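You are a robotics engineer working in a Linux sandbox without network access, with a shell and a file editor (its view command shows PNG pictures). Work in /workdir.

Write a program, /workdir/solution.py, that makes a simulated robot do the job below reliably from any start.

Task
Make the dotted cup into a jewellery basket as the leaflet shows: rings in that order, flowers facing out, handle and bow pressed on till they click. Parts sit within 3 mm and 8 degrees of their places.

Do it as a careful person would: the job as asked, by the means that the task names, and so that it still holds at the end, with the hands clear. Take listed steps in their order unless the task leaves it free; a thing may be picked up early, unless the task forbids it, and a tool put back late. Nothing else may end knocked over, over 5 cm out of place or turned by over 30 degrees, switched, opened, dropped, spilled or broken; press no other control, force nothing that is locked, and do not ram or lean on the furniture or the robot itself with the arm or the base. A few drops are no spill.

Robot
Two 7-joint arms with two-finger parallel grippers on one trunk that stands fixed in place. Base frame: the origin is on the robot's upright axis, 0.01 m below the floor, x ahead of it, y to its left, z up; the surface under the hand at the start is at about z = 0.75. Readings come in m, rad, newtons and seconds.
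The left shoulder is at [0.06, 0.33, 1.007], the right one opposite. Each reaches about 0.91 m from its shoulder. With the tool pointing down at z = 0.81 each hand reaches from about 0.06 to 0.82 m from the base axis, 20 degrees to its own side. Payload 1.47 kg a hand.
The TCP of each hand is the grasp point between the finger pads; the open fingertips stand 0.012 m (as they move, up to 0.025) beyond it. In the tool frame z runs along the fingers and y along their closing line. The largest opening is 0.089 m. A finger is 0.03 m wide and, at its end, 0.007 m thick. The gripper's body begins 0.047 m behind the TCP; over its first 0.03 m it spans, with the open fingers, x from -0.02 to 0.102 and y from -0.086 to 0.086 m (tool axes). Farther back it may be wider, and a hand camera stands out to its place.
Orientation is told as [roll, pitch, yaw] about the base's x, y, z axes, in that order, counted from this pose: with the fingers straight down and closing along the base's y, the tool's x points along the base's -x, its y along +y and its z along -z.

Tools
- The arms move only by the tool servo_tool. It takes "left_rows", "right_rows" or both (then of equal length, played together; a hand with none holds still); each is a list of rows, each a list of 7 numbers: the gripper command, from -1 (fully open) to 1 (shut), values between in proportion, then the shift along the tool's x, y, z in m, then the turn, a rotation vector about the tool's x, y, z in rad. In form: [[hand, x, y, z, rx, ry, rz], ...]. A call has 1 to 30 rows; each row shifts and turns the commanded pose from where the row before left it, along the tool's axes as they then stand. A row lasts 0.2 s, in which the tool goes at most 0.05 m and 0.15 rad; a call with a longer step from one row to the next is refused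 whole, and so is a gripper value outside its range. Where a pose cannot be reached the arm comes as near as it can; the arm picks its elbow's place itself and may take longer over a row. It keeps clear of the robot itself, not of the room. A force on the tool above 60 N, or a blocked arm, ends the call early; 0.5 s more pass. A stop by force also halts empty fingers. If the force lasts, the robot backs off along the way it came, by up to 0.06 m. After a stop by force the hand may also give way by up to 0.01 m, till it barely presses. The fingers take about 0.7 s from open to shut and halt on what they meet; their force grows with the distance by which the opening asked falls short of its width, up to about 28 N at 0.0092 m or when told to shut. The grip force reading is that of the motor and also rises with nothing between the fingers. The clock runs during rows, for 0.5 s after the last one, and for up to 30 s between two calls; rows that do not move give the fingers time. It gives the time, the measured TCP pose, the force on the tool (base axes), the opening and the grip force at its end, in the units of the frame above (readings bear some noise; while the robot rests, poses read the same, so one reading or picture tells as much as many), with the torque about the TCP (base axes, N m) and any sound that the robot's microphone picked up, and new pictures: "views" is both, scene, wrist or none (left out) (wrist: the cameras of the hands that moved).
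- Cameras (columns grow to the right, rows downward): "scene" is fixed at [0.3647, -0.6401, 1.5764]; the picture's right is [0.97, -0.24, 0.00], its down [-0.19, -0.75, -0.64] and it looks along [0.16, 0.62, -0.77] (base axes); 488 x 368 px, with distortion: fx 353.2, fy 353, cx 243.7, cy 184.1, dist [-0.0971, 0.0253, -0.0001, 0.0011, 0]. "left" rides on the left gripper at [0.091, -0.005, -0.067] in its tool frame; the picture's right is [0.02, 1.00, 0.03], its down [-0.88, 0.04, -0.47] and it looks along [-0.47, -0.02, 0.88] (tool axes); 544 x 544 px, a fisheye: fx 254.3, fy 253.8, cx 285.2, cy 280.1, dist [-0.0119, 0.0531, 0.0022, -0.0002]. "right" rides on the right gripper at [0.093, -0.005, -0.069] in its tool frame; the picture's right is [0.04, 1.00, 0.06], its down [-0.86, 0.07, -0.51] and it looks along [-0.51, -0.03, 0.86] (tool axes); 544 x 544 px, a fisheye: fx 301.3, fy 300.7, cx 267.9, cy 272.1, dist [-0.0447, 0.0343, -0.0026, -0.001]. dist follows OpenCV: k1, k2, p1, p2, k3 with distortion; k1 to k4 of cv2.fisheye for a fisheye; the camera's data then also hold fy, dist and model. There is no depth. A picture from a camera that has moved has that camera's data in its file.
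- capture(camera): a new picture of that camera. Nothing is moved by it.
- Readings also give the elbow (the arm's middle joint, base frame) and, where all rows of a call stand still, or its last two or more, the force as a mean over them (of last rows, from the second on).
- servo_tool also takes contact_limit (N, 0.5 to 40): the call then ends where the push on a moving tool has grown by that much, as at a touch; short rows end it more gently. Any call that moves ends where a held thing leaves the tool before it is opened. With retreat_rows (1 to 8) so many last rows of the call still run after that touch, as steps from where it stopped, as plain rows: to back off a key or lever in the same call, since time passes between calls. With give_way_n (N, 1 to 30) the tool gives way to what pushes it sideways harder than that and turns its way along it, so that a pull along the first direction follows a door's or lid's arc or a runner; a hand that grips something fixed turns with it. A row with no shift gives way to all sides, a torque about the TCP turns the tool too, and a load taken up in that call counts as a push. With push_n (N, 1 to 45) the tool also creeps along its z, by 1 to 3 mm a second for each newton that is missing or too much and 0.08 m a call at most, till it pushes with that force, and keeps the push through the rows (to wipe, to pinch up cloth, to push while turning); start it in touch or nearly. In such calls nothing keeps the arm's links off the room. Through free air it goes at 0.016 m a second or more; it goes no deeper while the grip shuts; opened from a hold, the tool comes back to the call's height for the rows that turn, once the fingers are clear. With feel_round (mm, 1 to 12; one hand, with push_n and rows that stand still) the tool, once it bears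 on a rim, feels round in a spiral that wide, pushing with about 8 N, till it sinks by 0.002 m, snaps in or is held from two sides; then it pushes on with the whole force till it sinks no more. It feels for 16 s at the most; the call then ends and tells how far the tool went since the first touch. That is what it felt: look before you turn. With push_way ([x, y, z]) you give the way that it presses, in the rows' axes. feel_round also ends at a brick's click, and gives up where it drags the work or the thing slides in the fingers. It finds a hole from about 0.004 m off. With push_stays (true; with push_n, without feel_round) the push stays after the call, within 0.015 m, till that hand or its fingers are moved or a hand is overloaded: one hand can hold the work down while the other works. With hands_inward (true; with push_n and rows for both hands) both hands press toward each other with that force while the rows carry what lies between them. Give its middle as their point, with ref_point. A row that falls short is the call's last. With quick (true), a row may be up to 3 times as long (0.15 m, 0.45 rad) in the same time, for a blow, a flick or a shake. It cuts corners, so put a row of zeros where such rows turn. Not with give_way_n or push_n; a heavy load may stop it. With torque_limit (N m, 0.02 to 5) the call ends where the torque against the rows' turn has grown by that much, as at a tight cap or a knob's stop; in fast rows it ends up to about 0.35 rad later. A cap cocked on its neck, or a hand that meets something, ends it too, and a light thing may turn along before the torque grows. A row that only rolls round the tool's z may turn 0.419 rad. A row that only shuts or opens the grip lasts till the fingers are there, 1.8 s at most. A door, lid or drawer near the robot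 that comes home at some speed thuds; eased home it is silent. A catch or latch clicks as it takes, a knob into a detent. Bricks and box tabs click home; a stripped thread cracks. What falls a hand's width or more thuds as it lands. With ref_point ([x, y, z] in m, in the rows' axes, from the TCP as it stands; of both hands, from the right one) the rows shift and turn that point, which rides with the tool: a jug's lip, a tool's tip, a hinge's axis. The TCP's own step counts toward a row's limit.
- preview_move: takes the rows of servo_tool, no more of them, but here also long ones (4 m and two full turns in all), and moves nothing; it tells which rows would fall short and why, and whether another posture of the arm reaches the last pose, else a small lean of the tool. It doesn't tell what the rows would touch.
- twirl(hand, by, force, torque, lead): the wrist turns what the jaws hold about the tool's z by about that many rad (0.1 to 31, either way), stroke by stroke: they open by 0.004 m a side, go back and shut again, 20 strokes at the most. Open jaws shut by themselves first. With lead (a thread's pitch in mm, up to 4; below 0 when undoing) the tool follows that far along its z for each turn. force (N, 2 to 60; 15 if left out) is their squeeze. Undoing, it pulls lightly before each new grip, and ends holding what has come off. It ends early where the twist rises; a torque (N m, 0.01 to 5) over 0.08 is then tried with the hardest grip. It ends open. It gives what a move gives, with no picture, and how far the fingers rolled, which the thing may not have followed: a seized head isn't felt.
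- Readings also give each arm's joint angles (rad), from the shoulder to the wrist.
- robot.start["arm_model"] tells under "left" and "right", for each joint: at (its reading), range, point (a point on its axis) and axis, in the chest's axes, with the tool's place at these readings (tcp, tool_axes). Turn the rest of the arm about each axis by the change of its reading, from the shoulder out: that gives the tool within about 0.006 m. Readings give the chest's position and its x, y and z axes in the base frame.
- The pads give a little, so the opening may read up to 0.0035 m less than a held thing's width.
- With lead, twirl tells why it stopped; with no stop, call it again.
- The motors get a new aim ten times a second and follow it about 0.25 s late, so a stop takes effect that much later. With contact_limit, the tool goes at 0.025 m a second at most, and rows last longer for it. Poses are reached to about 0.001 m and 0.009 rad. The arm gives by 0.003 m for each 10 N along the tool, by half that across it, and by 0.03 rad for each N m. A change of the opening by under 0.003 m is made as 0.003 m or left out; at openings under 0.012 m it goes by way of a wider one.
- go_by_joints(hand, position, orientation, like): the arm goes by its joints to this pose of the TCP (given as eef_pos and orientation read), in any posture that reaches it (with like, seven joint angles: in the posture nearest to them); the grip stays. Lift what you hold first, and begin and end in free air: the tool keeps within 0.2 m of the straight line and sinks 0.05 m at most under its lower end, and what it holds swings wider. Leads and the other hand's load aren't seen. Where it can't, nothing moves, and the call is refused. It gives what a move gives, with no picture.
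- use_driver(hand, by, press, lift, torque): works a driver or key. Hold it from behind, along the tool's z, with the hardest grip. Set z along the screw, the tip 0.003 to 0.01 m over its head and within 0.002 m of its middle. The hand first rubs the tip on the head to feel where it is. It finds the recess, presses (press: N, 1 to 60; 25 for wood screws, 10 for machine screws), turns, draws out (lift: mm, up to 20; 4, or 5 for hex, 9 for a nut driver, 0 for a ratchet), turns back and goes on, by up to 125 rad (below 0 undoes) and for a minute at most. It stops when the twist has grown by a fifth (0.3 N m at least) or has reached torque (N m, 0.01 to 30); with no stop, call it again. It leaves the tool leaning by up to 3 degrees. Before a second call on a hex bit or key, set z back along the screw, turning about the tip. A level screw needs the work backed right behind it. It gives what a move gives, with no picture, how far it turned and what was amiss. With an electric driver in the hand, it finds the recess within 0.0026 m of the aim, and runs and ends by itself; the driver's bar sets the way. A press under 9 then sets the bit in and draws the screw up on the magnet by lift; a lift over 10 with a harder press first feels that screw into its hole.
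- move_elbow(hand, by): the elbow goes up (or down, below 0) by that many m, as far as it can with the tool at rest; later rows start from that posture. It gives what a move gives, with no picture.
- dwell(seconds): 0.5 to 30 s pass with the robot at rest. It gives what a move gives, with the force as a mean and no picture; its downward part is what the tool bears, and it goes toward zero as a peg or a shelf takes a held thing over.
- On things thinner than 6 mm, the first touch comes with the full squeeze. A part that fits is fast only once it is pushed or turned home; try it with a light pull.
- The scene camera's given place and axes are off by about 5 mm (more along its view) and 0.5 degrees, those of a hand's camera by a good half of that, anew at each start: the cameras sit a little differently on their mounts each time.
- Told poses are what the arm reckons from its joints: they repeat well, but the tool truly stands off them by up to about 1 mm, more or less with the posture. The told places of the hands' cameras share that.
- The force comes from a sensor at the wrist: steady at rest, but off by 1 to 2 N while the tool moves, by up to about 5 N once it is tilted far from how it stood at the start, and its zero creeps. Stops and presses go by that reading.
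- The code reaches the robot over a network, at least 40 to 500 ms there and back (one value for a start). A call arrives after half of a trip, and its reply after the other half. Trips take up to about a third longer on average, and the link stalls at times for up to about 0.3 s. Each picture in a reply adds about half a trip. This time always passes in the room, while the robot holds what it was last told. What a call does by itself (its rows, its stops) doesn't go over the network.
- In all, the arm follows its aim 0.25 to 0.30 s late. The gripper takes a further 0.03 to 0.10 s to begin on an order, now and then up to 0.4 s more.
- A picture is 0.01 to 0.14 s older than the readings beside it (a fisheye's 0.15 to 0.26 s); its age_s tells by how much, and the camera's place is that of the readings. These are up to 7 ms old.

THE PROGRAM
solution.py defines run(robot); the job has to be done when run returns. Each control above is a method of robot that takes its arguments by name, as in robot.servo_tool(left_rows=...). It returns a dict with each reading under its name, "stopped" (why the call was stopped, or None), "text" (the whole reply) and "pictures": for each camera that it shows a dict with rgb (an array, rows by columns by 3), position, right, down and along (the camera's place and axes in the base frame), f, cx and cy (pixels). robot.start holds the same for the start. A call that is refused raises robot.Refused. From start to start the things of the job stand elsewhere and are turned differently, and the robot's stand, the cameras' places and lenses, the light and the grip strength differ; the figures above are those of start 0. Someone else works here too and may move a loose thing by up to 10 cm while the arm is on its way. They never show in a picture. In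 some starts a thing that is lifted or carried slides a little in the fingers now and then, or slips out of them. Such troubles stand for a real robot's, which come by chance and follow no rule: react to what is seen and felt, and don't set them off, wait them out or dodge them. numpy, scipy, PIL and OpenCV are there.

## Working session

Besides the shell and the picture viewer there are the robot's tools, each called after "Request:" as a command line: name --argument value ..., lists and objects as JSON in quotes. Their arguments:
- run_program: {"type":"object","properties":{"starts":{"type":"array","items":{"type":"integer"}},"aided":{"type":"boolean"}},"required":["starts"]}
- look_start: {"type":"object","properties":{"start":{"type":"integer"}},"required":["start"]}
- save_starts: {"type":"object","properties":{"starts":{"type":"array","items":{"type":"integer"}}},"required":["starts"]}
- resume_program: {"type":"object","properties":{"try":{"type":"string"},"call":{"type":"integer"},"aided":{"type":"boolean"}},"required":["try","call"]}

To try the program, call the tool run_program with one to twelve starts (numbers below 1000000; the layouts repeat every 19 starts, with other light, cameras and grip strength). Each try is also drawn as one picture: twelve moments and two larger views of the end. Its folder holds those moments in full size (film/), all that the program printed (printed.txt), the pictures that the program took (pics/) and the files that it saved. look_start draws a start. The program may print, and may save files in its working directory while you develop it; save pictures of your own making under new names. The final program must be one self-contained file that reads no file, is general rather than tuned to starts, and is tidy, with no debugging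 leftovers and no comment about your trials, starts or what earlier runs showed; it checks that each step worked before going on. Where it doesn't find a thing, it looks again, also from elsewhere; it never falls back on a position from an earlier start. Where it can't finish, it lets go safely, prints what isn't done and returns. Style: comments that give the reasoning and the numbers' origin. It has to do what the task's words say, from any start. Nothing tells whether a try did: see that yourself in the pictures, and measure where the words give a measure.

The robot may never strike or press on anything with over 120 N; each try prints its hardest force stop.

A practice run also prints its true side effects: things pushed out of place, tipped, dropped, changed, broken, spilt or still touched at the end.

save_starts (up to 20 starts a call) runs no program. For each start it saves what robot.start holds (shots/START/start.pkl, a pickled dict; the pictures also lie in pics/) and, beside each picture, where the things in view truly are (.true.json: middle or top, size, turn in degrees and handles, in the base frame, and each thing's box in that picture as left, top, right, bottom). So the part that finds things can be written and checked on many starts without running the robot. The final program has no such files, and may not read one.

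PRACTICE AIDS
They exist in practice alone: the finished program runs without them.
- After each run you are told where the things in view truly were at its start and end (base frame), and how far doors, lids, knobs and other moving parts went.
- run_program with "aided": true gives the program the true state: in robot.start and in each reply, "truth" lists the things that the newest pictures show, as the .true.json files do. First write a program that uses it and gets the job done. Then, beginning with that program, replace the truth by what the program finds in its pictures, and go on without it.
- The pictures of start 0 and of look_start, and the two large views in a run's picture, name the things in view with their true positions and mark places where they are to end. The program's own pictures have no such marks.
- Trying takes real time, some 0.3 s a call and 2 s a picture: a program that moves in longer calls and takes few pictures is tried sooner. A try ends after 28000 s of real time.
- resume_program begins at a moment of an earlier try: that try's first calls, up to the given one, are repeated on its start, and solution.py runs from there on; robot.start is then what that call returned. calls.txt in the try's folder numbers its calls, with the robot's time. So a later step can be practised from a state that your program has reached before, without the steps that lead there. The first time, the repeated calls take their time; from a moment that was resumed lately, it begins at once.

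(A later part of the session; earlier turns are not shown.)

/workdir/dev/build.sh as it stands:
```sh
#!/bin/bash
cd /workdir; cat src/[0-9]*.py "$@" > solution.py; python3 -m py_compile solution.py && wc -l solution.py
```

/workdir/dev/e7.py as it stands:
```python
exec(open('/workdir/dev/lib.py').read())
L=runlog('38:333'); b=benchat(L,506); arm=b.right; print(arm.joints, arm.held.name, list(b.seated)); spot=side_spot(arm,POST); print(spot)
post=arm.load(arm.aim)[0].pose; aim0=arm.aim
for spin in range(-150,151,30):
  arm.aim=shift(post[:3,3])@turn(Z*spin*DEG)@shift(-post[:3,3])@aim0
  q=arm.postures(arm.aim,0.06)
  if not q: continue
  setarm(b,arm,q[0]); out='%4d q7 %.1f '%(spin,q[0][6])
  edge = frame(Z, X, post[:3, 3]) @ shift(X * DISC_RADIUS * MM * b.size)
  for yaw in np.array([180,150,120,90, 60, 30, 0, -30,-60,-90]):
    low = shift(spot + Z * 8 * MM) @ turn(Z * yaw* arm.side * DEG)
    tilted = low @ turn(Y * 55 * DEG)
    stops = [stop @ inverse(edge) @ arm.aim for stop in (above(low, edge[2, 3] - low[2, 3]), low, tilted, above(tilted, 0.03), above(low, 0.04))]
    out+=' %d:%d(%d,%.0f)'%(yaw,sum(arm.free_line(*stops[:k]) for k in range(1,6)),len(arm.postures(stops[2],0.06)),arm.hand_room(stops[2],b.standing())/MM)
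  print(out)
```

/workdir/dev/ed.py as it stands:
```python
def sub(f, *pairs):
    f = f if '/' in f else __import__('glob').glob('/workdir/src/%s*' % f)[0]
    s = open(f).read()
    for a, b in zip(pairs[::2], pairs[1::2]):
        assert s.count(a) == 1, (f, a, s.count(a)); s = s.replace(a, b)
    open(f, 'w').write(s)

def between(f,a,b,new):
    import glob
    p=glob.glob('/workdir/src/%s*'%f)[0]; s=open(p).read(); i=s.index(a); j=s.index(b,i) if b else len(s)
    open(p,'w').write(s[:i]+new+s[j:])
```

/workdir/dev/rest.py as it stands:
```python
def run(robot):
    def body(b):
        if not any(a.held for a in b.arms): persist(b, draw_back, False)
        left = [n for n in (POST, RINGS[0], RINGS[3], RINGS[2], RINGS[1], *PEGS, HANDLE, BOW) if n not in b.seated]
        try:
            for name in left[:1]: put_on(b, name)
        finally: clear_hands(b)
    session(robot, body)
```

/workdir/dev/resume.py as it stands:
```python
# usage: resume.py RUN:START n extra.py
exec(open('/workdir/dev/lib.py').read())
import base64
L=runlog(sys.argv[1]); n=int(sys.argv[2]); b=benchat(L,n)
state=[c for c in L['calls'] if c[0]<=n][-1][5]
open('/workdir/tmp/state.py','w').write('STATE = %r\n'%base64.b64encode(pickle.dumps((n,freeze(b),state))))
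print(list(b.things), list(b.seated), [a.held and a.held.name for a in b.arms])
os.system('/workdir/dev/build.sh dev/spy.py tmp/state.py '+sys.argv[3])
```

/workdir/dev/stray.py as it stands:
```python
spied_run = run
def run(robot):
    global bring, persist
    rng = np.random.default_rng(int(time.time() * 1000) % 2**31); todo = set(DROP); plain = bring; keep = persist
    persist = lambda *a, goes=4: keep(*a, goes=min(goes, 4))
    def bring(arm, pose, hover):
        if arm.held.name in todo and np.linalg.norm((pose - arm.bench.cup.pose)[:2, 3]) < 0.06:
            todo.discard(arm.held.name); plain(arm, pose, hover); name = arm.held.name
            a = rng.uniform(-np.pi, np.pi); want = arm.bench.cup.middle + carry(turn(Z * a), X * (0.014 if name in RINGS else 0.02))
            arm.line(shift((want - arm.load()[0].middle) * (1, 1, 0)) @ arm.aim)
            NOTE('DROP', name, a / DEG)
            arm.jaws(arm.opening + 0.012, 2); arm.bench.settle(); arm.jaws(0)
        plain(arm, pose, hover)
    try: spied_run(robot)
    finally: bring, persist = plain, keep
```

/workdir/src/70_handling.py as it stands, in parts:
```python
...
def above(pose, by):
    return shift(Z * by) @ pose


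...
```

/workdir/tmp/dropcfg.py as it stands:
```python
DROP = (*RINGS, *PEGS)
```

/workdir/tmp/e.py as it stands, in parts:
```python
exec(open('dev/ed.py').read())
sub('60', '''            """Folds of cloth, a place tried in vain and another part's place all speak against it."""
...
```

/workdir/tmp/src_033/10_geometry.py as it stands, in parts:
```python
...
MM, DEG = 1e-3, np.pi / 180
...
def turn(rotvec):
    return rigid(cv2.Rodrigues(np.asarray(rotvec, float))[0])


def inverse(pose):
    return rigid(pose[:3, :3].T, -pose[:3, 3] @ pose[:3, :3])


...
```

```bash
cd /workdir && cat src/60_bench.py
```

```text
# ---------------------------------------------------------------- what stands where

def seat(name, rings_below=0):
    """A part's place in the cup's frame, at size 1, as the leaflet shows it."""
    if name in PEGS:
        # Halfway between the sockets. The flower's weight leans a peg 8 degrees outward.
        side = turn(Z * np.pi * (name == WHITE_PEG))
        return side @ shift(np.array([0, 36, 35.2]) * MM) @ turn(-X * 8 * DEG)
    levels = {POST: CUP_FLOOR, HANDLE: CUP_HEIGHT - SOCKET_DEPTH,
              BOW: CUP_HEIGHT - SOCKET_DEPTH + HANDLE_HEIGHT - CLIP_DEPTH}
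    return shift(Z * levels.get(name, CUP_FLOOR + DISC_HEIGHT + RING_HEIGHT * rings_below) * MM)


class Bench:
    """The robot, and what it knows of the things before it. A thing with match 0 is lost."""

    def __init__(self, robot):
        self.robot, self.readings, self.settled, self.clicked = robot, robot.start, True, False
        self.table, self.size = 0.75, 1.0  # till the cup has been measured
        self.things, self.heaps = {}, []   # what stands on the table
        self.seated = {}                   # what is in the basket, with its pose in the cup's frame
        self.misses, self.surveys = [], 0  # what a close look did not bear out
        self.fumbles = collections.defaultdict(list)  # the grasps that failed on each thing
        self.arms = self.left, self.right = Arm(self, 'left'), Arm(self, 'right')

    def call(self, control, **arguments):
        try:
            reply = getattr(self.robot, control)(**arguments)
        except self.robot.Refused as refusal:
            raise Setback(f'{control} was refused: {refusal}') from None
        self.clicked |= any(sound in str(reply.get('heard')) for sound in ('snap', 'click'))
        if control != 'capture':
            self.readings, self.settled = reply, control == 'dwell'
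            for arm in self.arms:
                arm.check_hold()
        return reply

    def settle(self):
        if not self.settled:
            self.call('dwell', seconds=0.5)

    @property
    def cup(self):
        return self.things[CUP]

    def place_of(self, name):
        """The part as it should sit in the basket."""
        rings = [ring for ring in self.seated if ring in RINGS] + [name]
        pose = seat(name, rings.index(name))
        pose[:3, 3] *= self.size
        if name in RINGS:
            pose[:2, 3] = self.seated[POST][:2, 3]
        return self.in_basket(name, pose)

    def in_basket(self, name, pose):
        return Body(ALOFT[name], self.cup.pose @ pose, self.size, name)

    def note_seated(self, part):
        self.things.pop(part.name, None)
        self.seated[part.name] = inverse(self.cup.pose) @ part.pose
        self.cup.shape = self.shape_of(CUP)

    def shape_of(self, name, shapes=SHAPES):
        """Once the handle is on, it and the cup are one rigid thing."""
        return CUP_WITH_HANDLE if name == CUP and HANDLE in self.seated else shapes[name]

    def standing(self, *but):
        """Everything but these, the lost parts and what the hands hold."""
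        things = [body for body in self.things.values() if body.match or body.name == CUP]
        parts = [self.in_basket(name, pose) for name, pose in self.seated.items()
                 if CUP in self.things and name != HANDLE]
        return [body for body in things + parts if body.name not in but] + self.heaps

    def around(self, body, within=0.06):
        others = self.standing() + self.left.load() + self.right.load()
        return [other for other in others if other.name != body.name
                and other.distance(body.middle[None])[0] < body.radius + within]

    def nearer_arm(self, body):
        return min(self.arms, key=lambda arm: np.linalg.norm(body.middle - arm.shoulder) + bool(arm.held))

    def under(self, body):
        return np.r_[body.middle[:2], self.table]

    def from_cup(self, body):
        return np.linalg.norm(self.under(body) - self.under(self.cup))

    # -- finding things

    def survey(self):
        """Looks the table over, each time from other places, and finds what is not where it was."""
        offset = carry(turn(Z * 2.4 * self.surveys), (0.04, 0, 0.01)) * bool(self.surveys)
        self.surveys += 1
        for arm in self.arms:
            arm.park()
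        views = [view for arm in self.arms if not arm.held for view in arm.tour(offset)]
        in_use = [*self.seated] + [arm.held.name for arm in self.arms if arm.held]
        # The most telling shapes come first: what they explain can't be taken for a later one.
        names = LEAFLET, BRINK, CUP, *BOARDS, POST, HANDLE, *RINGS, BOW, YELLOW_PEG, WHITE_PEG
        wanted = [name for name in names if name not in in_use and not self.still_there(name, views)]
        for k, name in enumerate(wanted):
            self.locate(name, views, self.standing(*wanted[k:]))
        self.heaps = []
        self.heaps = Chart(views, self.table, self.standing()).heaps()

    def still_there(self, name, views):
        body = self.things.get(name)
        if body is None or not body.match:
            return False
        if name in (LEAFLET, BRINK):
            return body.match > 0.7
        return any(arm.held for arm in self.arms) or weigh(
            nearest(views, body.middle), body.at(body.pose), leeway(MM, DEG), self.around(body)) > 0.45

    def locate(self, name, views, known):
        """Notes the likeliest place of the thing in these views."""
        if name == LEAFLET:
            body = find_leaflet([view for view in views if view.pose[2, 2] > -0.9], self.table)
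            if body.match > 0.7 and CUP not in self.things:
                self.table = body.pose[2, 3]
        elif name == BRINK:
            body = find_brink(views, self.table)
        elif name == CUP:
            body = find_cup(views, self.table, [other for other in known if other.name not in self.seated])
        elif name in BOARDS:
            body = find_board(views, name, Chart(views, self.table, known), self.size)
        else:
            body = self.likeliest(name, views, known)
        NOTE('locate', name, body and body.match, body and body.middle)
        if body and body.match > 0.3:
            self.note_cup(body) if name == CUP else self.things.update({name: body})

    def note_cup(self, cup):
        """The cup looks the same after half a turn: its y keeps to its side, at first the far one."""
        old = self.things.get(CUP)
        if cup.pose[:3, 1] @ (old.pose[:3, 1] if old else X) < 0:
            cup.pose = cup.pose @ turn(Z * np.pi)
        if old:
            cup.shape, cup.size = old.shape, self.size
        else:
            self.table, self.size = cup.pose[2, 3], cup.size
        self.things[CUP] = cup

    def likeliest(self, name, views, known):
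        chart = Chart(views, self.table, known)
        spots, heaps = chart.spots(SHAPES[name].radius, 12 if name == POST else 6), chart.heaps()
        board, holders = (RING_BOARD, STUDS) if name in RINGS else (TRIM_BOARD, [BLOCK] * (name == HANDLE))
        if board in self.things:
            spots = [self.things[board].outward(np.r_[at, 0] * MM) for at in holders] + spots

        def credit(body):
            """A far view, folds of cloth, a place tried in vain and another part's place speak against it."""
            doubts = [min(np.linalg.norm(view.eye - body.middle) for view in views) > 0.4]
            doubts += [heap.distance(body.middle[None])[0] < 0.01 for heap in heaps]
            doubts += [np.linalg.norm(miss.middle - body.middle) < 0.025
                       for miss in self.misses if miss.name == name and miss.match < 0.35]
            doubts += [4 * (np.linalg.norm(other.middle - body.middle) < 0.012)
                       for other in known if other.name not in BOARDS]
            return body.match - 0.25 * sum(doubts)

        found = []
        for spot in spots:
            found.append(find_part(views, name, spot, self.size, known))
            if credit(found[-1]) > 0.7:
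                break
        return max((body for body in found if credit(body) > 0.1), key=credit, default=None)

    def search(self, name, near):
        """Looks for a lost thing: if near, only around where it was, from twice a close-up's distance."""
        if near and name in self.things:
            old = self.things[name]
            spot = Body(old.shape, shift(self.under(old)), 0.01, name)
            views = self.nearer_arm(spot).close_ups(spot, (0, 0), (-70, 30), (70, 30), distances=(0.3, 0.34))
            self.locate(name, views, self.standing(name))
            self.things[name].match *= self.things[name].match > 0.45
        else:
            self.survey()

    def inspect(self, name):
        """Finds the thing and tells for sure how it lies, by close-ups from three sides."""
        searches = iter((True, False, False))
        while True:
            body = self.things.get(name)
            if body and body.match:
                side = (0, 40, -40)[len(self.misses) % 3]  # what is doubtful from here may be plain from there
                views = self.nearer_arm(body).close_ups(body, (0, 10), (side - 50, 42), (side + 50, 42))
                found = self.make_out(body, views)
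                NOTE('inspect', name, found.match, found.middle)
                if found.match > (0.45 if name == CUP else 0.5):
                    self.things[name] = found
                    return views
                self.misses.append(found)
                body.match = 0
            near = next(searches, None)
            if near is None:
                raise Setback(f'the {name} is nowhere to be seen')
            self.search(name, near)

    def make_out(self, body, views):
        for board in self.around(body, 0.02):
            if board.name in BOARDS:
                play, board.pose[2, 3] = leeway((2 * MM, 2 * MM, 0), (0, 0, DEG)), self.table
                fit(views, {board: play}, self.around(board, 0), 0.5 * MM)
        if body.name == CUP:
            turns = [body.at(body.pose @ turn(Z * angle * DEG)) for angle in range(-84, 91, 6)]
            return seek(views, turns, 0.012, [0], leeway(2 * MM, (0, 0, 4 * DEG)), self.around(body))
        part = find_part(views, body.name, self.under(body), self.size, self.standing(body.name))
        part.pose = shift(Z * max(self.table - part.bottom, 0)) @ part.pose
        return part

    def gauge(self):
        """Close-ups of the cup from all round settle the cameras' mounts, the size and the table's height."""
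        cups = []
        for arm in self.arms:
            cup = self.cup.at(self.cup.pose)
            views = arm.close_ups(cup, (0, 50), (90, 45), (180, 40), (-90, 45), (0, 0))
            play = leeway(3 * MM, (0, 0, 4 * DEG), 0.01)
            weigh(views, cup, play, reaches=(8, 6, 4, 3, 2))
            if min(weigh([view], cup.at(cup.pose), leeway(2 * MM, 0)) for view in views) < 0.45:
                raise Setback('the cup is not where it was')
            cup.match = arm.fit_mount(views + arm.finger_views, {cup: play}, leeway(3 * MM, DEG))
            cups.append(cup)
        self.size = np.mean([cup.size for cup in cups])
        cup.pose = rigid(cup.pose[:3, :3], np.mean([cup.pose[:3, 3] for cup in cups], 0))
        self.things[CUP], self.table = cup, cup.pose[2, 3]
        for name, body in self.things.items():
            body.size = self.size if name != LEAFLET else 1

    def read_leaflet(self):
        """The order of the rings, from a close-up of each pair of their steps."""
        if LEAFLET not in self.things or self.things[LEAFLET].match < 0.7:
            self.survey()
        if LEAFLET not in self.things:
            raise Setback('the leaflet is nowhere to be seen')
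        leaflet, views = self.things[LEAFLET], []
        for pair in (ICONS[:2], ICONS[2:]):
            spot = Body(SHAPES[CUP], shift(leaflet.outward(carry(SHEET, np.mean(pair, 0)) * MM)), 0.01)
            arm, front = self.nearer_arm(spot), -leaflet.pose[:3, 1]
            arm.other.park()
            arm.look_at(spot, [front + Z * up for up in (0.6, 1, 0.3)], (0.17, 0.22, 0.3))
            views.append(arm.view())
        if weigh(views, leaflet, leeway(4 * MM, DEG), reaches=(8, 6, 4, 3, 2, 1)) < 0.5:
            raise Setback('the leaflet is not where it was')
        leaflet.match = 1
        return read_ring_order(views, leaflet)

    def tell_rings_apart(self):
        """From straight above they all just glare, so their sides are compared."""
        samples = []
        for name in RINGS:
            views, ring = self.inspect(name), self.things[name]
            sides = ring.outward(ring.shape.skin[np.abs(ring.shape.skin[:, 1, 2]) < 0.5, 0])
            samples.append([(view, sides[view.clear(sides, ring, self.around(ring))]) for view in views[-2:]])
        for ring, name in zip([self.things[name] for name in RINGS], name_rings(samples)):
            self.things[name], ring.name = ring, name

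    def review(self, views):
        """Finds anew how the cup stands, and how the post and the pegs sit, for they can slide."""
        cup = self.cup
        turns = [cup.at(cup.pose @ turn(Z * angle * DEG)) for angle in range(-12, 13, 4)]
        play = leeway((1.5 * MM, 1.5 * MM, 0.5 * MM), (0, 0, 2 * DEG))
        found = seek(views, turns, 8 * MM, [0], play, self.around(cup), keep=3)
        NOTE('review cup', found.match, (found.pose - cup.pose)[:3, 3] / MM, heading(found.pose[:3, 0]) / DEG)
        if found.match < 0.35:
            cup.match = 0
            raise Setback('the cup is not where it was')
        self.things[CUP] = found
        for name in {POST, *PEGS} & {*self.seated}:
            part = self.place_of(name)
            if name == POST:
                guesses, span, play = [part], 7 * MM, leeway(MM, (DEG, DEG, 0))
            else:
                guesses = [self.in_basket(name, turn(Z * angle * DEG) @ inverse(found.pose) @ part.pose)
                           for angle in range(-40, 41, 2)]
                span, play = MM, leeway(0.7 * MM, 2 * DEG)
            part = seek(views, guesses, span, [0], play, self.around(part), keep=4)
            NOTE('review', name, part.match, (inverse(found.pose) @ part.pose)[:3, 3] / MM / self.size, rotvec(inverse(self.place_of(name).pose) @ part.pose) / DEG)
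            if part.match > 0.45:
                self.note_seated(part)

    def stray(self, views):
        """The heading from the post to something that covers its dark disc in all the views, or None."""
        self.review(views)
        post = self.in_basket(POST, self.seated[POST])
        points = post.outward(lathe(*[(radius, DISC_HEIGHT) for radius in range(15, 26)], count=96) * MM)
        pale = np.full((len(views), len(points)), np.inf)
        for row, view in zip(pale, views):
            seen = view.clear(points, post, self.around(post))
            if seen.any():
                dark = view.tinge('black', view.project(points[seen]))
                row[seen] = np.median(dark) - dark
        covered = (pale > 0.4).all(0) & (np.isfinite(pale).sum(0) > 1)
        NOTE('stray', covered.mean() * 100, (np.isfinite(pale).sum(0) > 1).mean())
        return heading(points[covered].mean(0) - post.middle) if covered.mean() > 0.015 else None
```

```bash
cd /workdir && cat src/70_handling.py; cat dev/lib.py; cat dev/spy.py dev/full.py
```

```text
# ---------------------------------------------------------------- taking hold and letting go

def rim_pinch(angle):
    """Flat fingers on the curved wall stand 5 mm apart; the wall leans out by 5.4 degrees."""
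    spoke = turn(Z * angle * DEG)
    return carry(spoke, (36, 0, CUP_HEIGHT - 6)), carry(spoke @ turn(Y * 5.4 * DEG), X), 4.9, 8


# Where each thing may be pinched, the best way first: the point between the pads, the closing line,
# the width there, and how far the fingertips should reach past the point (mm).
PINCHES = {CUP: [rim_pinch(side * (90 + off)) for off in (0, 20, -20, 40, -40) for side in (-1, 1)],
           POST: [((0, 0, 34), Y, 2 * POST_RADIUS, 7)],
           **dict.fromkeys(RINGS, [((0, 0, RING_HEIGHT / 2), Y, 2 * RING_RADIUS, 1.8)]),
           **dict.fromkeys(PEGS, [((0, 0, 27.5), X, 7.7, 4)]),
           HANDLE: [((0, 0, 86.5), Y, 2 * ROD_RADIUS, 10), ((0, -1.7, 49), X, 76.5, 4)]
           + [((x, -1.7, 49), X, 2 * ROD_RADIUS, 4) for x in (-35.9, 35.9)],
           BOW: [((0, 0, 14.5), X, 45.8, 5), ((0, 0, 15), Y, 10.4, 5)]}
# These will do only to shift a part that lies awkwardly.
ROUGH_PINCHES = {POST: [((0, 0, DISC_HEIGHT / 2), Y, 2 * DISC_RADIUS, 9)],
                 **dict.fromkeys(PEGS, [((0, 0, 16), Z, PEG_LENGTH, 5), ((0, 0, 19), X, 7.7, 3),
                                        ((0, 0, 6), X, 8.1, 3), ((0, 5.2, 14.2), X, 22.2, 5)]),
                 BOW: [((0, 0, 10.9), Z, 22, 4), ((-18.4, 0, 14.5), Z, 17, 4), ((18.4, 0, 14.5), Z, 17, 4)]}
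# Which way is down, in a part's own axes, when it is put down to be taken anew: resting, or about
# to tip over into such a rest.
GOOD_RESTS = {POST: [-Z], HANDLE: [Y], BOW: [Y], **dict.fromkeys(RINGS, [-Z]), **dict.fromkeys(PEGS, [Y])}
TUMBLES = {**dict.fromkeys((POST, *RINGS), [X - 2 * Z]), BOW: [Z + Y],
           **dict.fromkeys(PEGS, [Y - 2.7 * Z, Y + 2.7 * Z, Y + X, Y - X, Y + 4 * Z, Z])}
HOVER = 0.04  # the hand comes and goes straight, from this high
EXACT, ROUGH, ANYHOW = range(3)  # how well a grip has to hold
Grip = collections.namedtuple('Grip', 'cost grasp width manner')
Plan = collections.namedtuple('Plan', 'arm grip start gape goal')


def above(pose, by):
    return shift(Z * by) @ pose


def descent(tool, height):
    return [above(tool, by) for by in np.linspace(height, 0, 7)]


def spun(pose, step=15):
    return [pose @ turn(Z * angle * DEG) for angle in range(0, 360, step)]


def pinches(body, manner):
    """Anyhow means right across the part, in any direction: it twists in the fingers, but comes along."""
    if manner != ANYHOW:
        return PINCHES[body.name] + ROUGH_PINCHES.get(body.name, []) * (manner == ROUGH)
    middle, closings = body.shape.middle / MM, circle(1, 0, count=16)[:8] @ body.pose[:3, :3]
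    return [(middle + closing * (span.max() + span.min()) / 2, closing, np.ptp(span), 2)
            for closing, span in zip(closings, closings @ (body.shape.corners / MM - middle).T)]


def grips(body, goal, manner):
    """All ways to pinch the body as it lies: deep in the fingers and with the hand upright first."""
    down, offers = -body.pose[2, :3], []
    for rank, (point, closing, width, depth) in enumerate(pinches(body, manner)):
        if abs(closing @ down) > 0.35:
            continue
        width *= MM * body.size
        tilts, sides = (0, 12, -12, 24, -24, 35, -35, 45, -45, 55, -55), (1, -1)[is_round(body):]
        for tilt, side in itertools.product(tilts, sides):
            x = np.cross(side * closing, down)
            pinch = frame(np.cross(x, side * closing), x, np.multiply(point, MM * body.size))
            pinch = pinch @ turn(Y * tilt * DEG)
            leans = np.arccos(np.clip([pinch[:3, 2] @ down, -(goal @ pinch)[2, 2]], -1, 1))
            if leans.max() < (66 if manner == EXACT else 72) * DEG:
                offers += [Grip(0.1 * rank + leans @ leans + 0.4 * less + (aside / 12) ** 2,
                                pinch @ shift([aside * MM, 0, (depth - less) * MM - fingertip(width)]), width, manner)
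                           for less in range(4) for aside in (0, 4, -4, 7, -7, 9, -9, 11, -11)]
    return sorted(offers, key=COST)


def stance(arm, grip, poses, things, gapes, hover=HOVER, rooms=(2.5 * MM, MM)):
    """The handiest of the poses at which the arm can have the body in this grip and open its fingers.

    Gives that pose and the first of the gapes (how much wider than the body) that has room, or None.
    """
    offers = []
    for pose in poses:
        tool = pose @ grip.grasp
        postures = arm.postures(above(tool, hover), 0.18 if min(rooms) > 0 else 0.12, 1)
        if postures:
            shut = arm.hand_room(tool, things, grip.width, False)
            offers += [(arm.strain(joints), pose, descent(tool, hover), joints, shut) for joints in postures]
    offers.sort(key=COST)
    for gape, room in itertools.product(gapes, rooms[-1:] if len(poses) < 3 else rooms):
        for _, pose, way, joints, shut in offers:
            if (shut > room
                    and all(arm.hand_room(stop, things, grip.width + gape, False) > room for stop in way[::-1])
                    and arm.arm_room(joints, things) > 5 * min(rooms) and arm.follows(joints, way)):
                return pose, gape
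    return None


def is_round(body):
    return bool(RESTS[body.name][0][1] == 0 and body.pose[2, 2] > 0.9)


def closes_freely(arm, body, grip):
    """Whether the fingers meet nothing of the body but the pinch, even if they are a little off."""
    tools = [body.pose @ grip.grasp @ shift([aside * MM, 0, MM]) for aside in (-1, 1)]
    return all(clearance(arm.hand(tool, grip.width + 2 * MM), body) > 0.2 * MM for tool in tools)


def plan(bench, body, goals, hover=HOVER, manner=EXACT, suits=None):
    """An arm and a grip with which the body gets from where it lies to one of the goals, or None.

    suits(arm, grip, goal) may rule goals out. After a grasp has failed, one that is unlike it is
    preferred, and the fingers open less.
    """
    def doubts(grip):
        return sum(np.linalg.norm((grip.grasp - grasp)[:3, 2:] * (0.03, 1)) < 4.5 * MM for grasp in fumbles)

    fumbles = bench.fumbles[body.name]
    gapes = (10 * MM, 6 * MM, 3.5 * MM)[len(fumbles) % 3:]
    starts, things = spun(body.pose) if is_round(body) else [body.pose], bench.standing(body.name)
    arms = [arm for arm in bench.arms if np.linalg.norm((body.middle - arm.shoulder)[:2]) < 0.9]
    offers = [(grip.cost + doubts(grip) + 3 * np.linalg.norm(body.middle - arm.shoulder), grip, arm)
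              for grip in grips(body, goals[0], manner) for arm in arms]
    for _, grip, arm in sorted(offers, key=COST):
        if arm.hand(body.pose @ grip.grasp, grip.width).bottom > bench.table and closes_freely(arm, body, grip):
            start = stance(arm, grip, starts, things, gapes)
            ends = [goal for goal in goals if start and (not suits or suits(arm, grip, goal))]
            end = stance(arm, grip, ends, things, (4 * MM,), hover)
            if end:
                return Plan(arm, grip, *start, end[0])
    return None


def take_hold(body, way):
    """The hand looks twice more on its way down: someone may have moved the body."""
    arm, grip, bench = way.arm, way.grip, way.arm.bench
    body.pose = way.start
    arm.narrow(grip.width + way.gape)
    arm.go(above(body.pose @ grip.grasp, HOVER), descent(body.pose @ grip.grasp, HOVER))
    for height, step in ((0.014, 4 * MM), (0, MM)):
        play = leeway((1.5 * MM, 1.5 * MM, 0.3 * MM), (0, 0, DEG))
        seen = weigh([arm.view()], body, play, bench.around(body), (6, 4, 3, 2, 1, 1))
        NOTE('take', body.name, seen, (body.pose - way.start)[:3, 3] / MM)
        if seen < 0.3:
            body.match = min(body.match, 0.3)
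            raise Setback(f'the {body.name} is not where it was')
        tool = body.pose @ grip.grasp
        arm.line(above(tool, arm.aim[2, 3] - tool[2, 3]))
        if arm.line(above(tool, height), step, contact_limit=3) > 1.5 * MM:
            bench.fumbles[body.name].append(grip.grasp)
            raise Setback(f'the fingers met something on the way to the {body.name}')
    if body.name == HANDLE and body.pose[2, 2] < 0.5:  # the pads reach a lying rod only with the tips on the ground
        arm.line(above(arm.aim, -2.5 * MM), 0.5 * MM, contact_limit=2)
    arm.jaws(0)
    if not (2 * MM if grip.manner == ANYHOW else grip.width - 3 * MM) < arm.opening < grip.width + 3 * MM:
        bench.fumbles[body.name].append(grip.grasp)
        arm.jaws(max(grip.width, arm.opening) + way.gape)
        raise Setback(f'the fingers did not close on the {body.name} as they should')
    bench.things.pop(body.name, None)
    arm.held = Body(bench.shape_of(body.name, ALOFT), body.pose, body.size, body.name)
    arm.grasp, arm.width = inverse(body.pose) @ arm.tool, arm.opening


def take(body, way):
    arm = way.arm
    take_hold(body, way)
    arm.line(above(arm.aim, 0.016), 4 * MM)  # slowly off its stud or out of its block
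    if body.name != CUP:
        arm.rise(HOVER - 0.016)
    sight_load(arm, [arm.view()])


def sight_load(arm, views):
    """Finds how the body sits between the fingers now; it may have slid or turned on the pads.

    Shading and the fingers' own edges can feign a turn. So a turn is believed only if two cameras
    see it and it matches clearly better.
    """
    body, = arm.load()
    pivot, others = arm.tool @ shift(Z * (fingertip(arm.opening) - 5 * MM)), arm.bench.around(body)
    turns = [body.at(pivot @ turn(Y * angle) @ inverse(pivot) @ body.pose)
             for angle in np.arange(-0.6, 0.6, 1.5 * MM / body.radius)]
    cases = ([body.at(body.pose)], 0, 0.04), (turns, (2 * DEG, 5 * DEG, 2 * DEG), 0.07)
    old = body.at(body.pose)
    weigh(views, body, leeway((2 * MM, 0.5 * MM, 2 * MM), 0, axes=pivot), others)
    for guesses, play, doubt in cases[:len(views)]:
        guess = seek(views, guesses, 7 * MM, np.linspace(-7, 7, 15) * MM,
                     leeway((2 * MM, 0.5 * MM, 2 * MM), play, axes=pivot), others, keep=4)
        body = guess if guess.match > body.match + doubt else body
    NOTE('load', body.name, body.match, (body.middle - old.middle) @ arm.tool[:3, :3] / MM, apart(body.pose, old.pose)[1] / DEG)
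    arm.grasp = inverse(body.pose) @ arm.tool
    return body


def bring(arm, pose, hover):
    """Carries the body to above this pose, high enough to clear the basket even if that is moved."""
    bench = arm.bench
    top = max([body.outward(body.shape.corners)[:, 2].max() for body in bench.standing()
               if body.name in (CUP, *bench.seated)], default=bench.table)
    lift = top + 0.012 - arm.load()[0].bottom
    if lift > 2 * MM and arm.follows(arm.joints, descent(arm.tool, lift)[::-1]):
        arm.rise(lift)
    arm.go(above(pose @ arm.grasp, hover), descent(pose @ arm.grasp, hover))


def glide(arm, pose):
    """Carries the body straight and slowly to above this pose at its present height, if that is free."""
    tool = pose @ arm.grasp
    goal = above(tool, arm.aim[2, 3] - tool[2, 3])
    arm.other.park()
    return arm.free_line(goal) and not arm.line(goal)


def let_go(arm):
    """Opens the fingers as far as there is room and draws the hand straight up."""
    body, = arm.load()
    things, arm.held = arm.bench.standing(body.name), None
    gapes = [gape for gape in (10 * MM, 7 * MM) if all(
        arm.hand_room(stop, things, arm.opening + gape) > 2 * MM for stop in descent(arm.tool, HOVER))]
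    arm.jaws(arm.opening + max(gapes, default=4 * MM))
    arm.line(above(arm.aim, 0.016), 4 * MM)
    arm.rise(HOVER)
    return body


def set_down(arm, pose):
    """Puts the body on the table, by touch. The cup goes low and slowly: a fall would tip it over."""
    if not (arm.held.name == CUP and glide(arm, pose)):
        bring(arm, pose, HOVER)
    sight_load(arm, [arm.view()])
    tool = pose @ arm.grasp
    arm.line(above(tool, max(arm.aim[2, 3] - tool[2, 3], 0.01)))
    if arm.line(above(tool, 5 * MM), 4 * MM, contact_limit=3) < 5 * MM:
        arm.line(above(tool, -14 * MM), 0.7 * MM, contact_limit=2)
    body = let_go(arm)
    body.shape, body.match, arm.bench.things[body.name] = arm.bench.shape_of(body.name), 1, body
import os; os.environ["OMP_NUM_THREADS"]=os.environ["OPENBLAS_NUM_THREADS"]="1"
import glob, sys, json, pickle, time
for _f in sorted(glob.glob('/workdir/src/[0-9]*.py')):
    exec(compile(open(_f).read().replace('    return shares\n', '    fit.last = dict(locals()); return shares\n').replace('        found = []\n', '        found = []; fit.seen = []\n').replace('                found.append((rows,', '                fit.seen.append((body, body.inward(points), pull @ body.pose[:3, :3] * body.size, view)); found.append((rows,'), _f, 'exec'))
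from PIL import Image, ImageDraw
sys.path.insert(0, '/workdir/dev')
from cam import load, tile, plane
np.set_printoptions(precision=4, suppress=True, linewidth=170)
def overlay(view, bodies, others=(), zoom=None, pad=14, label='', px=450, centre=None, draw=True):
    uvs = []
    for b in bodies:
        o = view.outline(b, [x for x in list(bodies) + list(others) if x is not b])
        uvs.append(o[1])
    allp = np.vstack([view.project(b.outward(b.shape.corners)) for b in (centre or bodies)])
    allp = np.clip(allp, 0, 543)
    lo, hi = allp.min(0) - pad, allp.max(0) + pad
    c = (lo + hi) / 2; half = max(hi - lo) / 2
    z = px / (2 * half)
    M = np.array([[z, 0, px / 2 - z * c[0]], [0, z, px / 2 - z * c[1]]])
    im = cv2.warpAffine(view.raw, M, (px, px), flags=cv2.INTER_CUBIC)
    im = Image.fromarray(im); d = ImageDraw.Draw(im)
    if draw:
        for uv, col in zip(uvs, itertools.cycle([(0, 255, 0), (255, 0, 255), (0, 255, 255), (0, 0, 255)])):
            for u, v in uv @ M[:, :2].T + M[:, 2]:
                d.rectangle([round(u), round(v), round(u) + (px > 300), round(v) + (px > 300)], fill=col)
    d.text((3, 3), label, fill=(0, 255, 0))
    return im
R0=np.diag([-1.,1,-1])
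def toolpose(st,h): return rigid(Rotation.from_euler('xyz',st[h+'_orientation']).as_matrix()@R0,st[h+'_eef_pos'])
def logview(e,fix=np.eye(4)):
    h=e['hand']
    return View(e['pic'],fix,[Body(hand_shape(round(e['state'][h+'_gripper_width']/MM,1)),toolpose(e['state'],h))])
def show(T): return '%s mm %s deg'%(np.round(T[:3,3]*1000,2),np.round(rotvec(T)/DEG,2))

from scipy.spatial import cKDTree
def refine(theta, cases, free=None, rounds=5, sigma=1.0, reaches=(2, 1.5, 1)):
    """cases: dict(views, loose, build={body: fn(theta)}, kw). Joint least squares over the model's numbers."""
    keys = list(free or theta); t0 = dict(theta)
    for it in range(rounds):
        H = np.eye(len(keys)) / sigma ** 2; g = np.array([(t0[k] - theta[k]) / sigma ** 2 for k in keys]); sc = []; rms = []
        cache = {}
        def shape(fn, k):
            if (fn, k) not in cache:
                th = dict(theta)
                if k: th[k] += 0.05
                sh = fn(th); e = sh.edges
                cache[fn, k] = sh, cKDTree(np.c_[e[:, 0], e[:, 4] * 0.02])
            return cache[fn, k]
        for c in cases:
            for b, fn in c['build'].items(): b.shape = shape(fn, None)[0]
            sc.append(fit(c['views'], c['loose'], reaches=reaches, **c.get('kw', {})).max())
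            L = fit.last; J = []
            for body, pts, pull, view in fit.seen:
                j = np.zeros((len(pts), len(keys)))
                if body in c['build']:
                    e0 = body.shape.edges; e0 = e0[cKDTree(e0[:, 0]).query(pts)[1]]
                    for i, k in enumerate(keys):
                        sh, tree = shape(c['build'][body], k)
                        e = sh.edges[tree.query(np.c_[e0[:, 0], e0[:, 4] * 0.02])[1]]
                        d = e[:, 0] - e0[:, 0]; t = unit(e[:, 1]); d -= t * (d * t).sum(1, keepdims=True)
                        d[np.linalg.norm(d, axis=1) > 0.25 * MM] = 0
                        j[:, i] = (d * pull).sum(1) / 0.05
                J.append(j)
            J = np.vstack(J); A = L['rows']; w = L['trust']; r = L['gaps'] - A @ L['step']
            K = np.linalg.solve((A.T * w) @ A + np.eye(A.shape[1]), (A.T * w) @ J)
            H += (J.T * w) @ J - ((J.T * w) @ A) @ K; g += J.T @ (w * r); rms.append(np.sqrt((w * r * r).sum() / w.sum()))
        d = np.linalg.solve(H, g)
        for k, x in zip(keys, d): theta[k] += float(np.clip(x, -0.7, 0.7))
    print('share %.3f rms %.3f' % (np.mean(sc), np.mean(rms)), ', '.join('%s=%.2f(%.2f)' % (k, theta[k], s) for k, s in zip(keys, np.sqrt(np.diag(np.linalg.inv(H))))))
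    return theta
def picview(f, fix, w=88.8):
    import os
    pic = load(f); h = 'left' if 'left' in os.path.basename(f) else 'right'
    s = int(f.split('_start')[1].split('/')[0]); st = pickle.load(open(f'/workdir/shots/{s}/start.pkl', 'rb'))
    mount = inverse(toolpose(st, h)) @ View(st['pictures'][h]).pose
    return View(pic, fix, [Body(hand_shape(w), View(pic).pose @ inverse(mount))])

RUNS = {int(d.split('start')[1]): d for d in sorted(glob.glob('/workdir/runs/01[01]_start*'))}
def loadrun(d):
    d = RUNS.get(d, d); L = pickle.load(open(d + '/log.pkl', 'rb'))
    for e in L['log']: e['pic']['rgb'] = cv2.imdecode(e['pic']['rgb'], 1)
    return L
def views_of(L, *tags):
    out = []
    for e in L['log']:
        if e['tag'] in tags:
            v = logview(e, L['fix'][e['hand']]); v.e = e; out.append(v)
    return out
TRUE = {CUP: 'basket body', POST: 'ring post', HANDLE: 'arched handle', BOW: 'white bow', WHITE_PEG: WHITE_PEG, YELLOW_PEG: YELLOW_PEG,
        'gold ring': 'wide gold ring', 'silver ring': 'wide silver ring', 'red stone ring': 'red stone ring', 'blue stone ring': 'blue stone ring'}
def loadfixed(s):
    L = loadrun(s); L['fix'] = pickle.load(open('/workdir/tmp/fixes.pkl', 'rb'))[s]
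    t = [e for e in L['log'] if e['tag'] == 'survey'][-1]['truth']; L['truth'] = t
    L['table'] = t['basket body']['foot_top_z'][0]; L['size'] = t['trim board']['size'][1] / 0.26
    return L
def pmap(f, xs):
    import multiprocessing as mp
    cv2.setNumThreads(1)
    with mp.get_context('fork').Pool(2) as p: return p.map(f, xs, 1)
def truebody(n, t, size, table):
    b = Body(SHAPES[n], turn(Z * t['yaw'] * DEG) @ turn(X * t['tilt'] * DEG) @ turn(Z * np.pi * (n in (*PEGS, BOW))), 1 if n == LEAFLET else size, n)
    b.pose = shift(np.r_[t['centre'][:2], max(t['foot_top_z'][0], table)] - np.r_[b.middle[:2], b.bottom]) @ b.pose
    return b
def fakebench(s):
    L = loadfixed(s)
    class R: start = pickle.load(open('/workdir/shots/0/start.pkl', 'rb'))
    b = Bench(R); b.readings = dict(R.start, **[e for e in L['log'] if e['tag'] == 'home'][-1]['state']); b.table, b.size = L['table'], L['size']
    for n, m in {**TRUE, LEAFLET: 'jewellery basket leaflet', RING_BOARD: RING_BOARD, TRIM_BOARD: TRIM_BOARD}.items():
        b.things[n] = truebody(n, L['truth'][m], b.size, b.table)
    for n in (POST, BOW, *PEGS, *RINGS):
        x = b.things[n]; h = x.bottom - b.table
        if abs(L['truth'][TRUE[n]]['tilt'] - 99) > 3: x.pose = shift(Z * (min(np.array([0, 5, 13]) * MM * b.size, key=lambda k: abs(k - h)) - h)) @ x.pose
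        else: x.pose = shift(Z * 0.003) @ x.pose
    for x in b.things.values(): x.match = 1
    return b
def setarm(b, a, q):
    T = a.forward(q)[0]; b.readings[a.name + '_joint angles'] = q; b.readings[a.name + '_eef_pos'] = T[:3, 3]
    b.readings[a.name + '_orientation'] = Rotation.from_matrix((T @ FINGERS_DOWN)[:3, :3]).as_euler('xyz')
def runlog(d):
    d = d if '/' in d else '/workdir/runs/%03d_start%s' % (int(d.split(':')[0]), d.split(':')[1])
    L = pickle.load(open(d + '/log.pkl', 'rb')); L['dir'] = d
    return L
def runview(L, e):
    fs = [f for f in sorted(glob.glob(L['dir'] + '/pics/*.png'), key=lambda f: int(os.path.basename(f).split('_')[0])) if int(os.path.basename(f).split('_')[0])]
    fs = fs[len(fs) - len(L['log']):]; f = fs[[x is e for x in L['log']].index(True)]; assert e['hand'] in f
    e['pic']['rgb'] = np.array(Image.open(f).convert('RGB'))
    v = logview(e, L['fix'][e['hand']]); o = 'left' if e['hand'] == 'right' else 'right'
    v.screens.append(Body(hand_shape(round(e['state'][o + '_gripper_width'] / MM, 1)), toolpose(e['state'], o))); v.e = e
    return v
def belief(L, n):
    b = [x for x in L['beliefs'] if x[0] >= n][0]
    return {k: Body(SHAPES[k], p, s, k) for k, (p, s, m) in b[1].items()}
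def benchat(L, n):
    class R: start = pickle.load(open('/workdir/shots/0/start.pkl', 'rb'))
    b = Bench(R); b.readings = dict(R.start, **[c for c in L['calls'] if c[0] <= n][-1][5]); B = belief(L, n)
    S = [x for x in L['beliefs'] if x[0] >= n][0]
    if len(S) > 3: return thaw(b, S[3])
    b.table = [x for x in L['beliefs'] if x[0] >= n][0][2]; b.size = [x for k, x in B.items() if k != LEAFLET][0].size; b.things = dict(B)
    for a in b.arms:
        a.aim = a.tool; a.fix = L['fix'][a.name]
        for k, x in B.items():
            if a.opening < 0.05 and k not in (LEAFLET, *BOARDS) and x.distance(carry(a.tool, [Z * 0.018]))[0] < 0.012 and b.readings[a.name + '_finger_force'] > 8:
                a.held, a.grasp, a.width = b.things.pop(k), inverse(x.pose) @ a.tool, a.opening; a.command = 1; break
    for k, x in list(b.things.items()):
        if k != CUP and CUP in b.things and np.linalg.norm((x.middle - b.cup.middle)[:2]) < 0.05: b.seated[k] = inverse(b.cup.pose) @ b.things.pop(k).pose
    return b
exec(open('/workdir/dev/spy.py').read())
def NOTE(*a): print(*[np.round(x, 2) if isinstance(x, (float, np.ndarray, np.floating)) else x for x in a])
def dry(b):
    """Lets the bench run moves without a robot."""
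    def call(control, **kw):
        if control == 'go_by_joints':
            a = getattr(b, kw['hand']); setarm(b, a, np.array(kw['like'])); print('J', a.name, np.round(kw['position'], 3), np.round(a.tool[:3, 2], 2))
        if control == 'servo_tool':
            a = b.left if 'left_rows' in kw else b.right; T = a.aim
            for r in kw[a.name + '_rows']: T = T @ shift(r[1:4]) @ turn(r[4:])
            if not a.held: b.readings[a.name + '_gripper_width'] = (1 - r[0]) / 2 * WIDEST
            setarm(b, a, a.postures(T, 0.0)[0])
        return dict(stopped=None, text='')
    b.call = call; return b


# ======== development only: records what the program saw
import pickle, time, traceback, sys
NOTES = []
def NOTE(*a):
    NOTES.append('%d: ' % Spy.me.n + ' '.join(str(np.round(x, 2)) if isinstance(x, (float, np.ndarray, np.floating)) else str(x) for x in a))
class Spy:
    def __init__(self, robot):
        self._r = robot; self.start = robot.start; self.Refused = robot.Refused; Spy.me = self; self.bench = None
        self.log = []; self.calls = []; self.truth = {}; self.state = robot.start; self.note(robot.start); self.tag = ''; self.n = 0; self.beliefs = []
    def note(self, rep):
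        for t in rep.get('truth') or []:
            if isinstance(t, dict): self.truth[t['name']] = t
    def believe(self):
        b = self.bench
        if b:
            try: self.beliefs.append((self.n, {x.name: (x.pose, x.size, x.match) for x in b.standing() + b.left.load() + b.right.load() if x.name}, b.table, freeze(b)))
            except KeyError: pass
    def __getattr__(self, name):
        def call(**kw):
            self.believe(); self.n += 1
            f = sys._getframe(1); st = []
            while f and f.f_code.co_name != 'run': st.append(f.f_code.co_name); f = f.f_back
            where = '/'.join(x for x in st[::-1] if x[0] != '<' and x not in ('call', 'view'))
            try: rep = getattr(self._r, name)(**kw); self.note(rep)
            except self.Refused as e:
                self.n -= 1; NOTE('REFUSED', where, name, str(e), {k: np.round(v, 2).tolist() for k, v in kw.items() if k in ('like', 'position')}); raise
            if name == 'capture':
                pic = dict(rep['pictures'][kw['camera']]); pic['rgb'] = None
                self.log.append(dict(tag=self.tag, where=where, n=self.n, hand=kw['camera'], pic=pic, state={k: v for k, v in self.state.items() if k not in ('pictures', 'truth')}, truth=dict(self.truth)))
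            elif name != 'preview_move':
                self.state = rep; self.calls.append((self.n, self.tag, where, name, kw, {k: v for k, v in rep.items() if k not in ('pictures', 'truth')}))
            return rep
        return call
    def dump(self, **extra):
        self.believe(); open('notes.txt', 'w').write('\n'.join(NOTES) + '\n')
        pickle.dump(dict(log=self.log, calls=self.calls, beliefs=self.beliefs, **extra), open('log.pkl', 'wb'))

def freeze(b):
    body = lambda x: x and (x.name, x.pose, x.size, x.match)
    return dict(things={k: body(x) for k, x in b.things.items()}, seated=dict(b.seated), table=b.table, size=b.size, heaps=[h.shape.corners for h in b.heaps],
                arms={a.name: dict(aim=a.aim, command=a.command, held=body(a.held), grasp=a.grasp, width=a.width, fix=a.fix) for a in b.arms})
def thaw(b, S):
    def body(t):
        if t: x = Body(SHAPES[t[0]], t[1], t[2], t[0]); x.match = t[3]; return x
    b.things = {k: body(t) for k, t in S['things'].items()}; b.seated = dict(S['seated']); b.table, b.size = S['table'], S['size']; b.surveys = 1
    b.heaps = [Body(Shape([Piece(c / MM)], gap=0.02), np.eye(4)) for c in S['heaps']]
    for a in b.arms:
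        a.__dict__.update(S['arms'][a.name]); a.held = body(a.held); a.finger_views = [None]
    if CUP in b.things: b.cup.shape = b.shape_of(CUP)
    for a in b.arms:
        if a.held: a.held.shape = b.shape_of(a.held.name, ALOFT)
    return b
def restore(robot):
    import base64
    n, S, state = pickle.loads(base64.b64decode(STATE))
    pics = {h: robot.capture(camera=h)['pictures'][h] for h in ('left', 'right')}
    spy = Spy(robot); spy.start = spy.state = dict(state, pictures=pics); spy.n = n + 2
    spy.bench = thaw(Bench(spy), S)
    return spy, spy.bench
def session(robot, body):
    if 'STATE' in globals(): spy, b = restore(robot)
    else: spy = Spy(robot); b = spy.bench = Bench(spy)
    try: body(b)
    except Exception: traceback.print_exc(limit=-3)
    print(spy.state['time'], spy.n, round(time.process_time()))
    spy.dump(fix={a.name: a.fix for a in b.arms})
def TAG(t): Spy.me.tag = t
final_run = run
def run(robot):
    spy = Spy(robot); init = Bench.__init__
    def hook(self, r): init(self, r); spy.bench = self
    Bench.__init__ = hook
    try: final_run(spy)
    except Exception: traceback.print_exc(limit=-3)
    Bench.__init__ = init
    spy.dump(fix={a.name: a.fix for a in spy.bench.arms})
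```

```bash
cd /workdir && python3 - <<'E'
exec(open('dev/ed.py').read())
sub('80', '''        tilted = low @ turn(Y * 55 * DEG)
        stops = [stop @ inverse(edge) @ arm.aim for stop in
                 (above(low, edge[2, 3] - low[2, 3]), low, tilted, above(tilted, 0.03), above(low, 0.04))]
''', '''        tilts = [low @ turn(Y * angle * DEG) for angle in (0, 14, 28, 42, 56)]
        stops = [stop @ inverse(edge) @ arm.aim for stop in
                 (above(low, edge[2, 3] - low[2, 3]), *tilts, above(tilts[-1], 0.03), above(low, 0.05))]
''')
E
sed -i 's/    tilted = low @ turn(Y \* 55 \* DEG)/    tilts = [low @ turn(Y * angle * DEG) for angle in (0, 14, 28, 42, 56)]/; s/low, tilted, above(tilted, 0.03), above(low, 0.04))/*tilts, above(tilts[-1], 0.03), above(low, 0.05))/; s/range(1,6)/range(1,9)/; s/stops\[2\]/stops[5]/g; s/range(-150,151,30)/range(-120,121,60)/; s/\[180,150,120,90, 60, 30, 0, -30,-60,-90\]/[120,90,60,30,0,-30,-60]/' dev/e7.py; time python3 dev/e7.py
```

```text
[ 0.796  0.284 -0.106  2.021  0.042  0.838  0.312] ring post ['gold ring', 'blue stone ring', 'red stone ring']
[ 0.44   -0.22    0.7375]
-120 q7 2.4  120:0(1,8) 90:0(1,8) 60:0(1,8) 30:8(1,8) 0:8(1,8) -30:8(1,8) -60:8(1,8)
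 -60 q7 1.4  120:0(1,8) 90:8(1,8) 60:8(1,8) 30:8(1,8) 0:5(1,1) -30:8(1,8) -60:8(1,8)
   0 q7 0.3  120:8(1,5) 90:8(1,5) 60:8(1,5) 30:5(1,-7) 0:5(1,2) -30:8(1,5) -60:8(1,5)
  60 q7 -0.7  120:8(1,8) 90:8(1,8) 60:8(1,8) 30:8(1,8) 0:8(1,8) -30:8(1,8) -60:8(1,8)
 120 q7 -1.8  120:8(1,8) 90:8(1,8) 60:8(1,8) 30:8(1,8) 0:8(1,8) -30:8(1,8) -60:0(1,8)
real	0m45.378s
user	0m45.230s
sys	0m0.064s
```

```bash
cd /workdir && python3 dev/resume.py 35:333 471 "dev/rest.py tmp/dropcfg.py dev/stray.py"
```

```text
2309 solution.py
['leaflet', 'brink', 'ring board', 'trim board', 'handle', 'bow', 'yellow flower peg', 'white flower peg', 'cup'] ['ring post', 'gold ring', 'blue stone ring', 'red stone ring'] ['silver ring', None]
```

Request:
resume_program --try "035_start333" --call 471 --aided true

```text
start 333: the program ran to its end; ended at 1460 s after 489 calls; force stops 0; side effects: none; picture: runs/039_start333/film.png
truly, at the start (base frame, m): basket body middle [0.722, 0.083, 0.763], turned -76.0 degrees; ring post middle [0.839, 0.26, 0.767], turned 60.0 degrees; wide gold ring middle [0.737, 0.194, 0.754], turned 77.0 degrees; blue stone ring middle [0.666, 0.199, 0.754], turned -78.0 degrees; red stone ring middle [0.742, 0.264, 0.754], turned -44.0 degrees; wide silver ring middle [0.671, 0.269, 0.754], turned -17.0 degrees; white flower peg middle [0.573, -0.278, 0.746], turned -33.0 degrees; yellow flower peg middle [0.666, -0.138, 0.748], turned 163.0 degrees; arched handle middle [0.748, -0.143, 0.791], turned -91.0 degrees; white bow middle [0.738, -0.256, 0.748], turned -15.0 degrees; trim board middle [0.714, -0.182, 0.751], turned -91.0 degrees
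truly, at the end (base frame, m): basket body middle [0.46, 0.0, 0.763], turned -89.0 degrees; ring post middle [0.46, 0.0, 0.767], turned -89.0 degrees; red stone ring middle [0.46, 0.001, 0.762], turned -103.0 degrees; wide silver ring middle [0.487, 0.007, 0.758], turned -94.0 degrees; white flower peg middle [0.573, -0.278, 0.746], turned -33.0 degrees; yellow flower peg middle [0.666, -0.138, 0.748], turned 163.0 degrees; arched handle middle [0.748, -0.143, 0.791], turned -91.0 degrees; white bow middle [0.738, -0.256, 0.748], turned -15.0 degrees
Setback: the silver ring slipped out of the fingers.
Setback: the silver ring is nowhere to be seen.
Setback: the silver ring is nowhere to be seen.
Setback: the silver ring is nowhere to be seen.
Traceback (most recent call last):
  File "solution.py", line 2086, in install
    arm = next((arm for arm in bench.arms if arm.held), None) or pick_up(bench, name)
                                                                 ~~~~~~~^^^^^^^^^^^^^
  File "solution.py", line 1882, in pick_up
    bench.inspect(name)
    ~~~~~~~~~~~~~^^^^^^
  File "solution.py", line 1418, in inspect
    raise Setback(f'the {name} is nowhere to be seen')
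<run_path>.Setback: the silver ring is nowhere to be seen
1459.4 960 52
```

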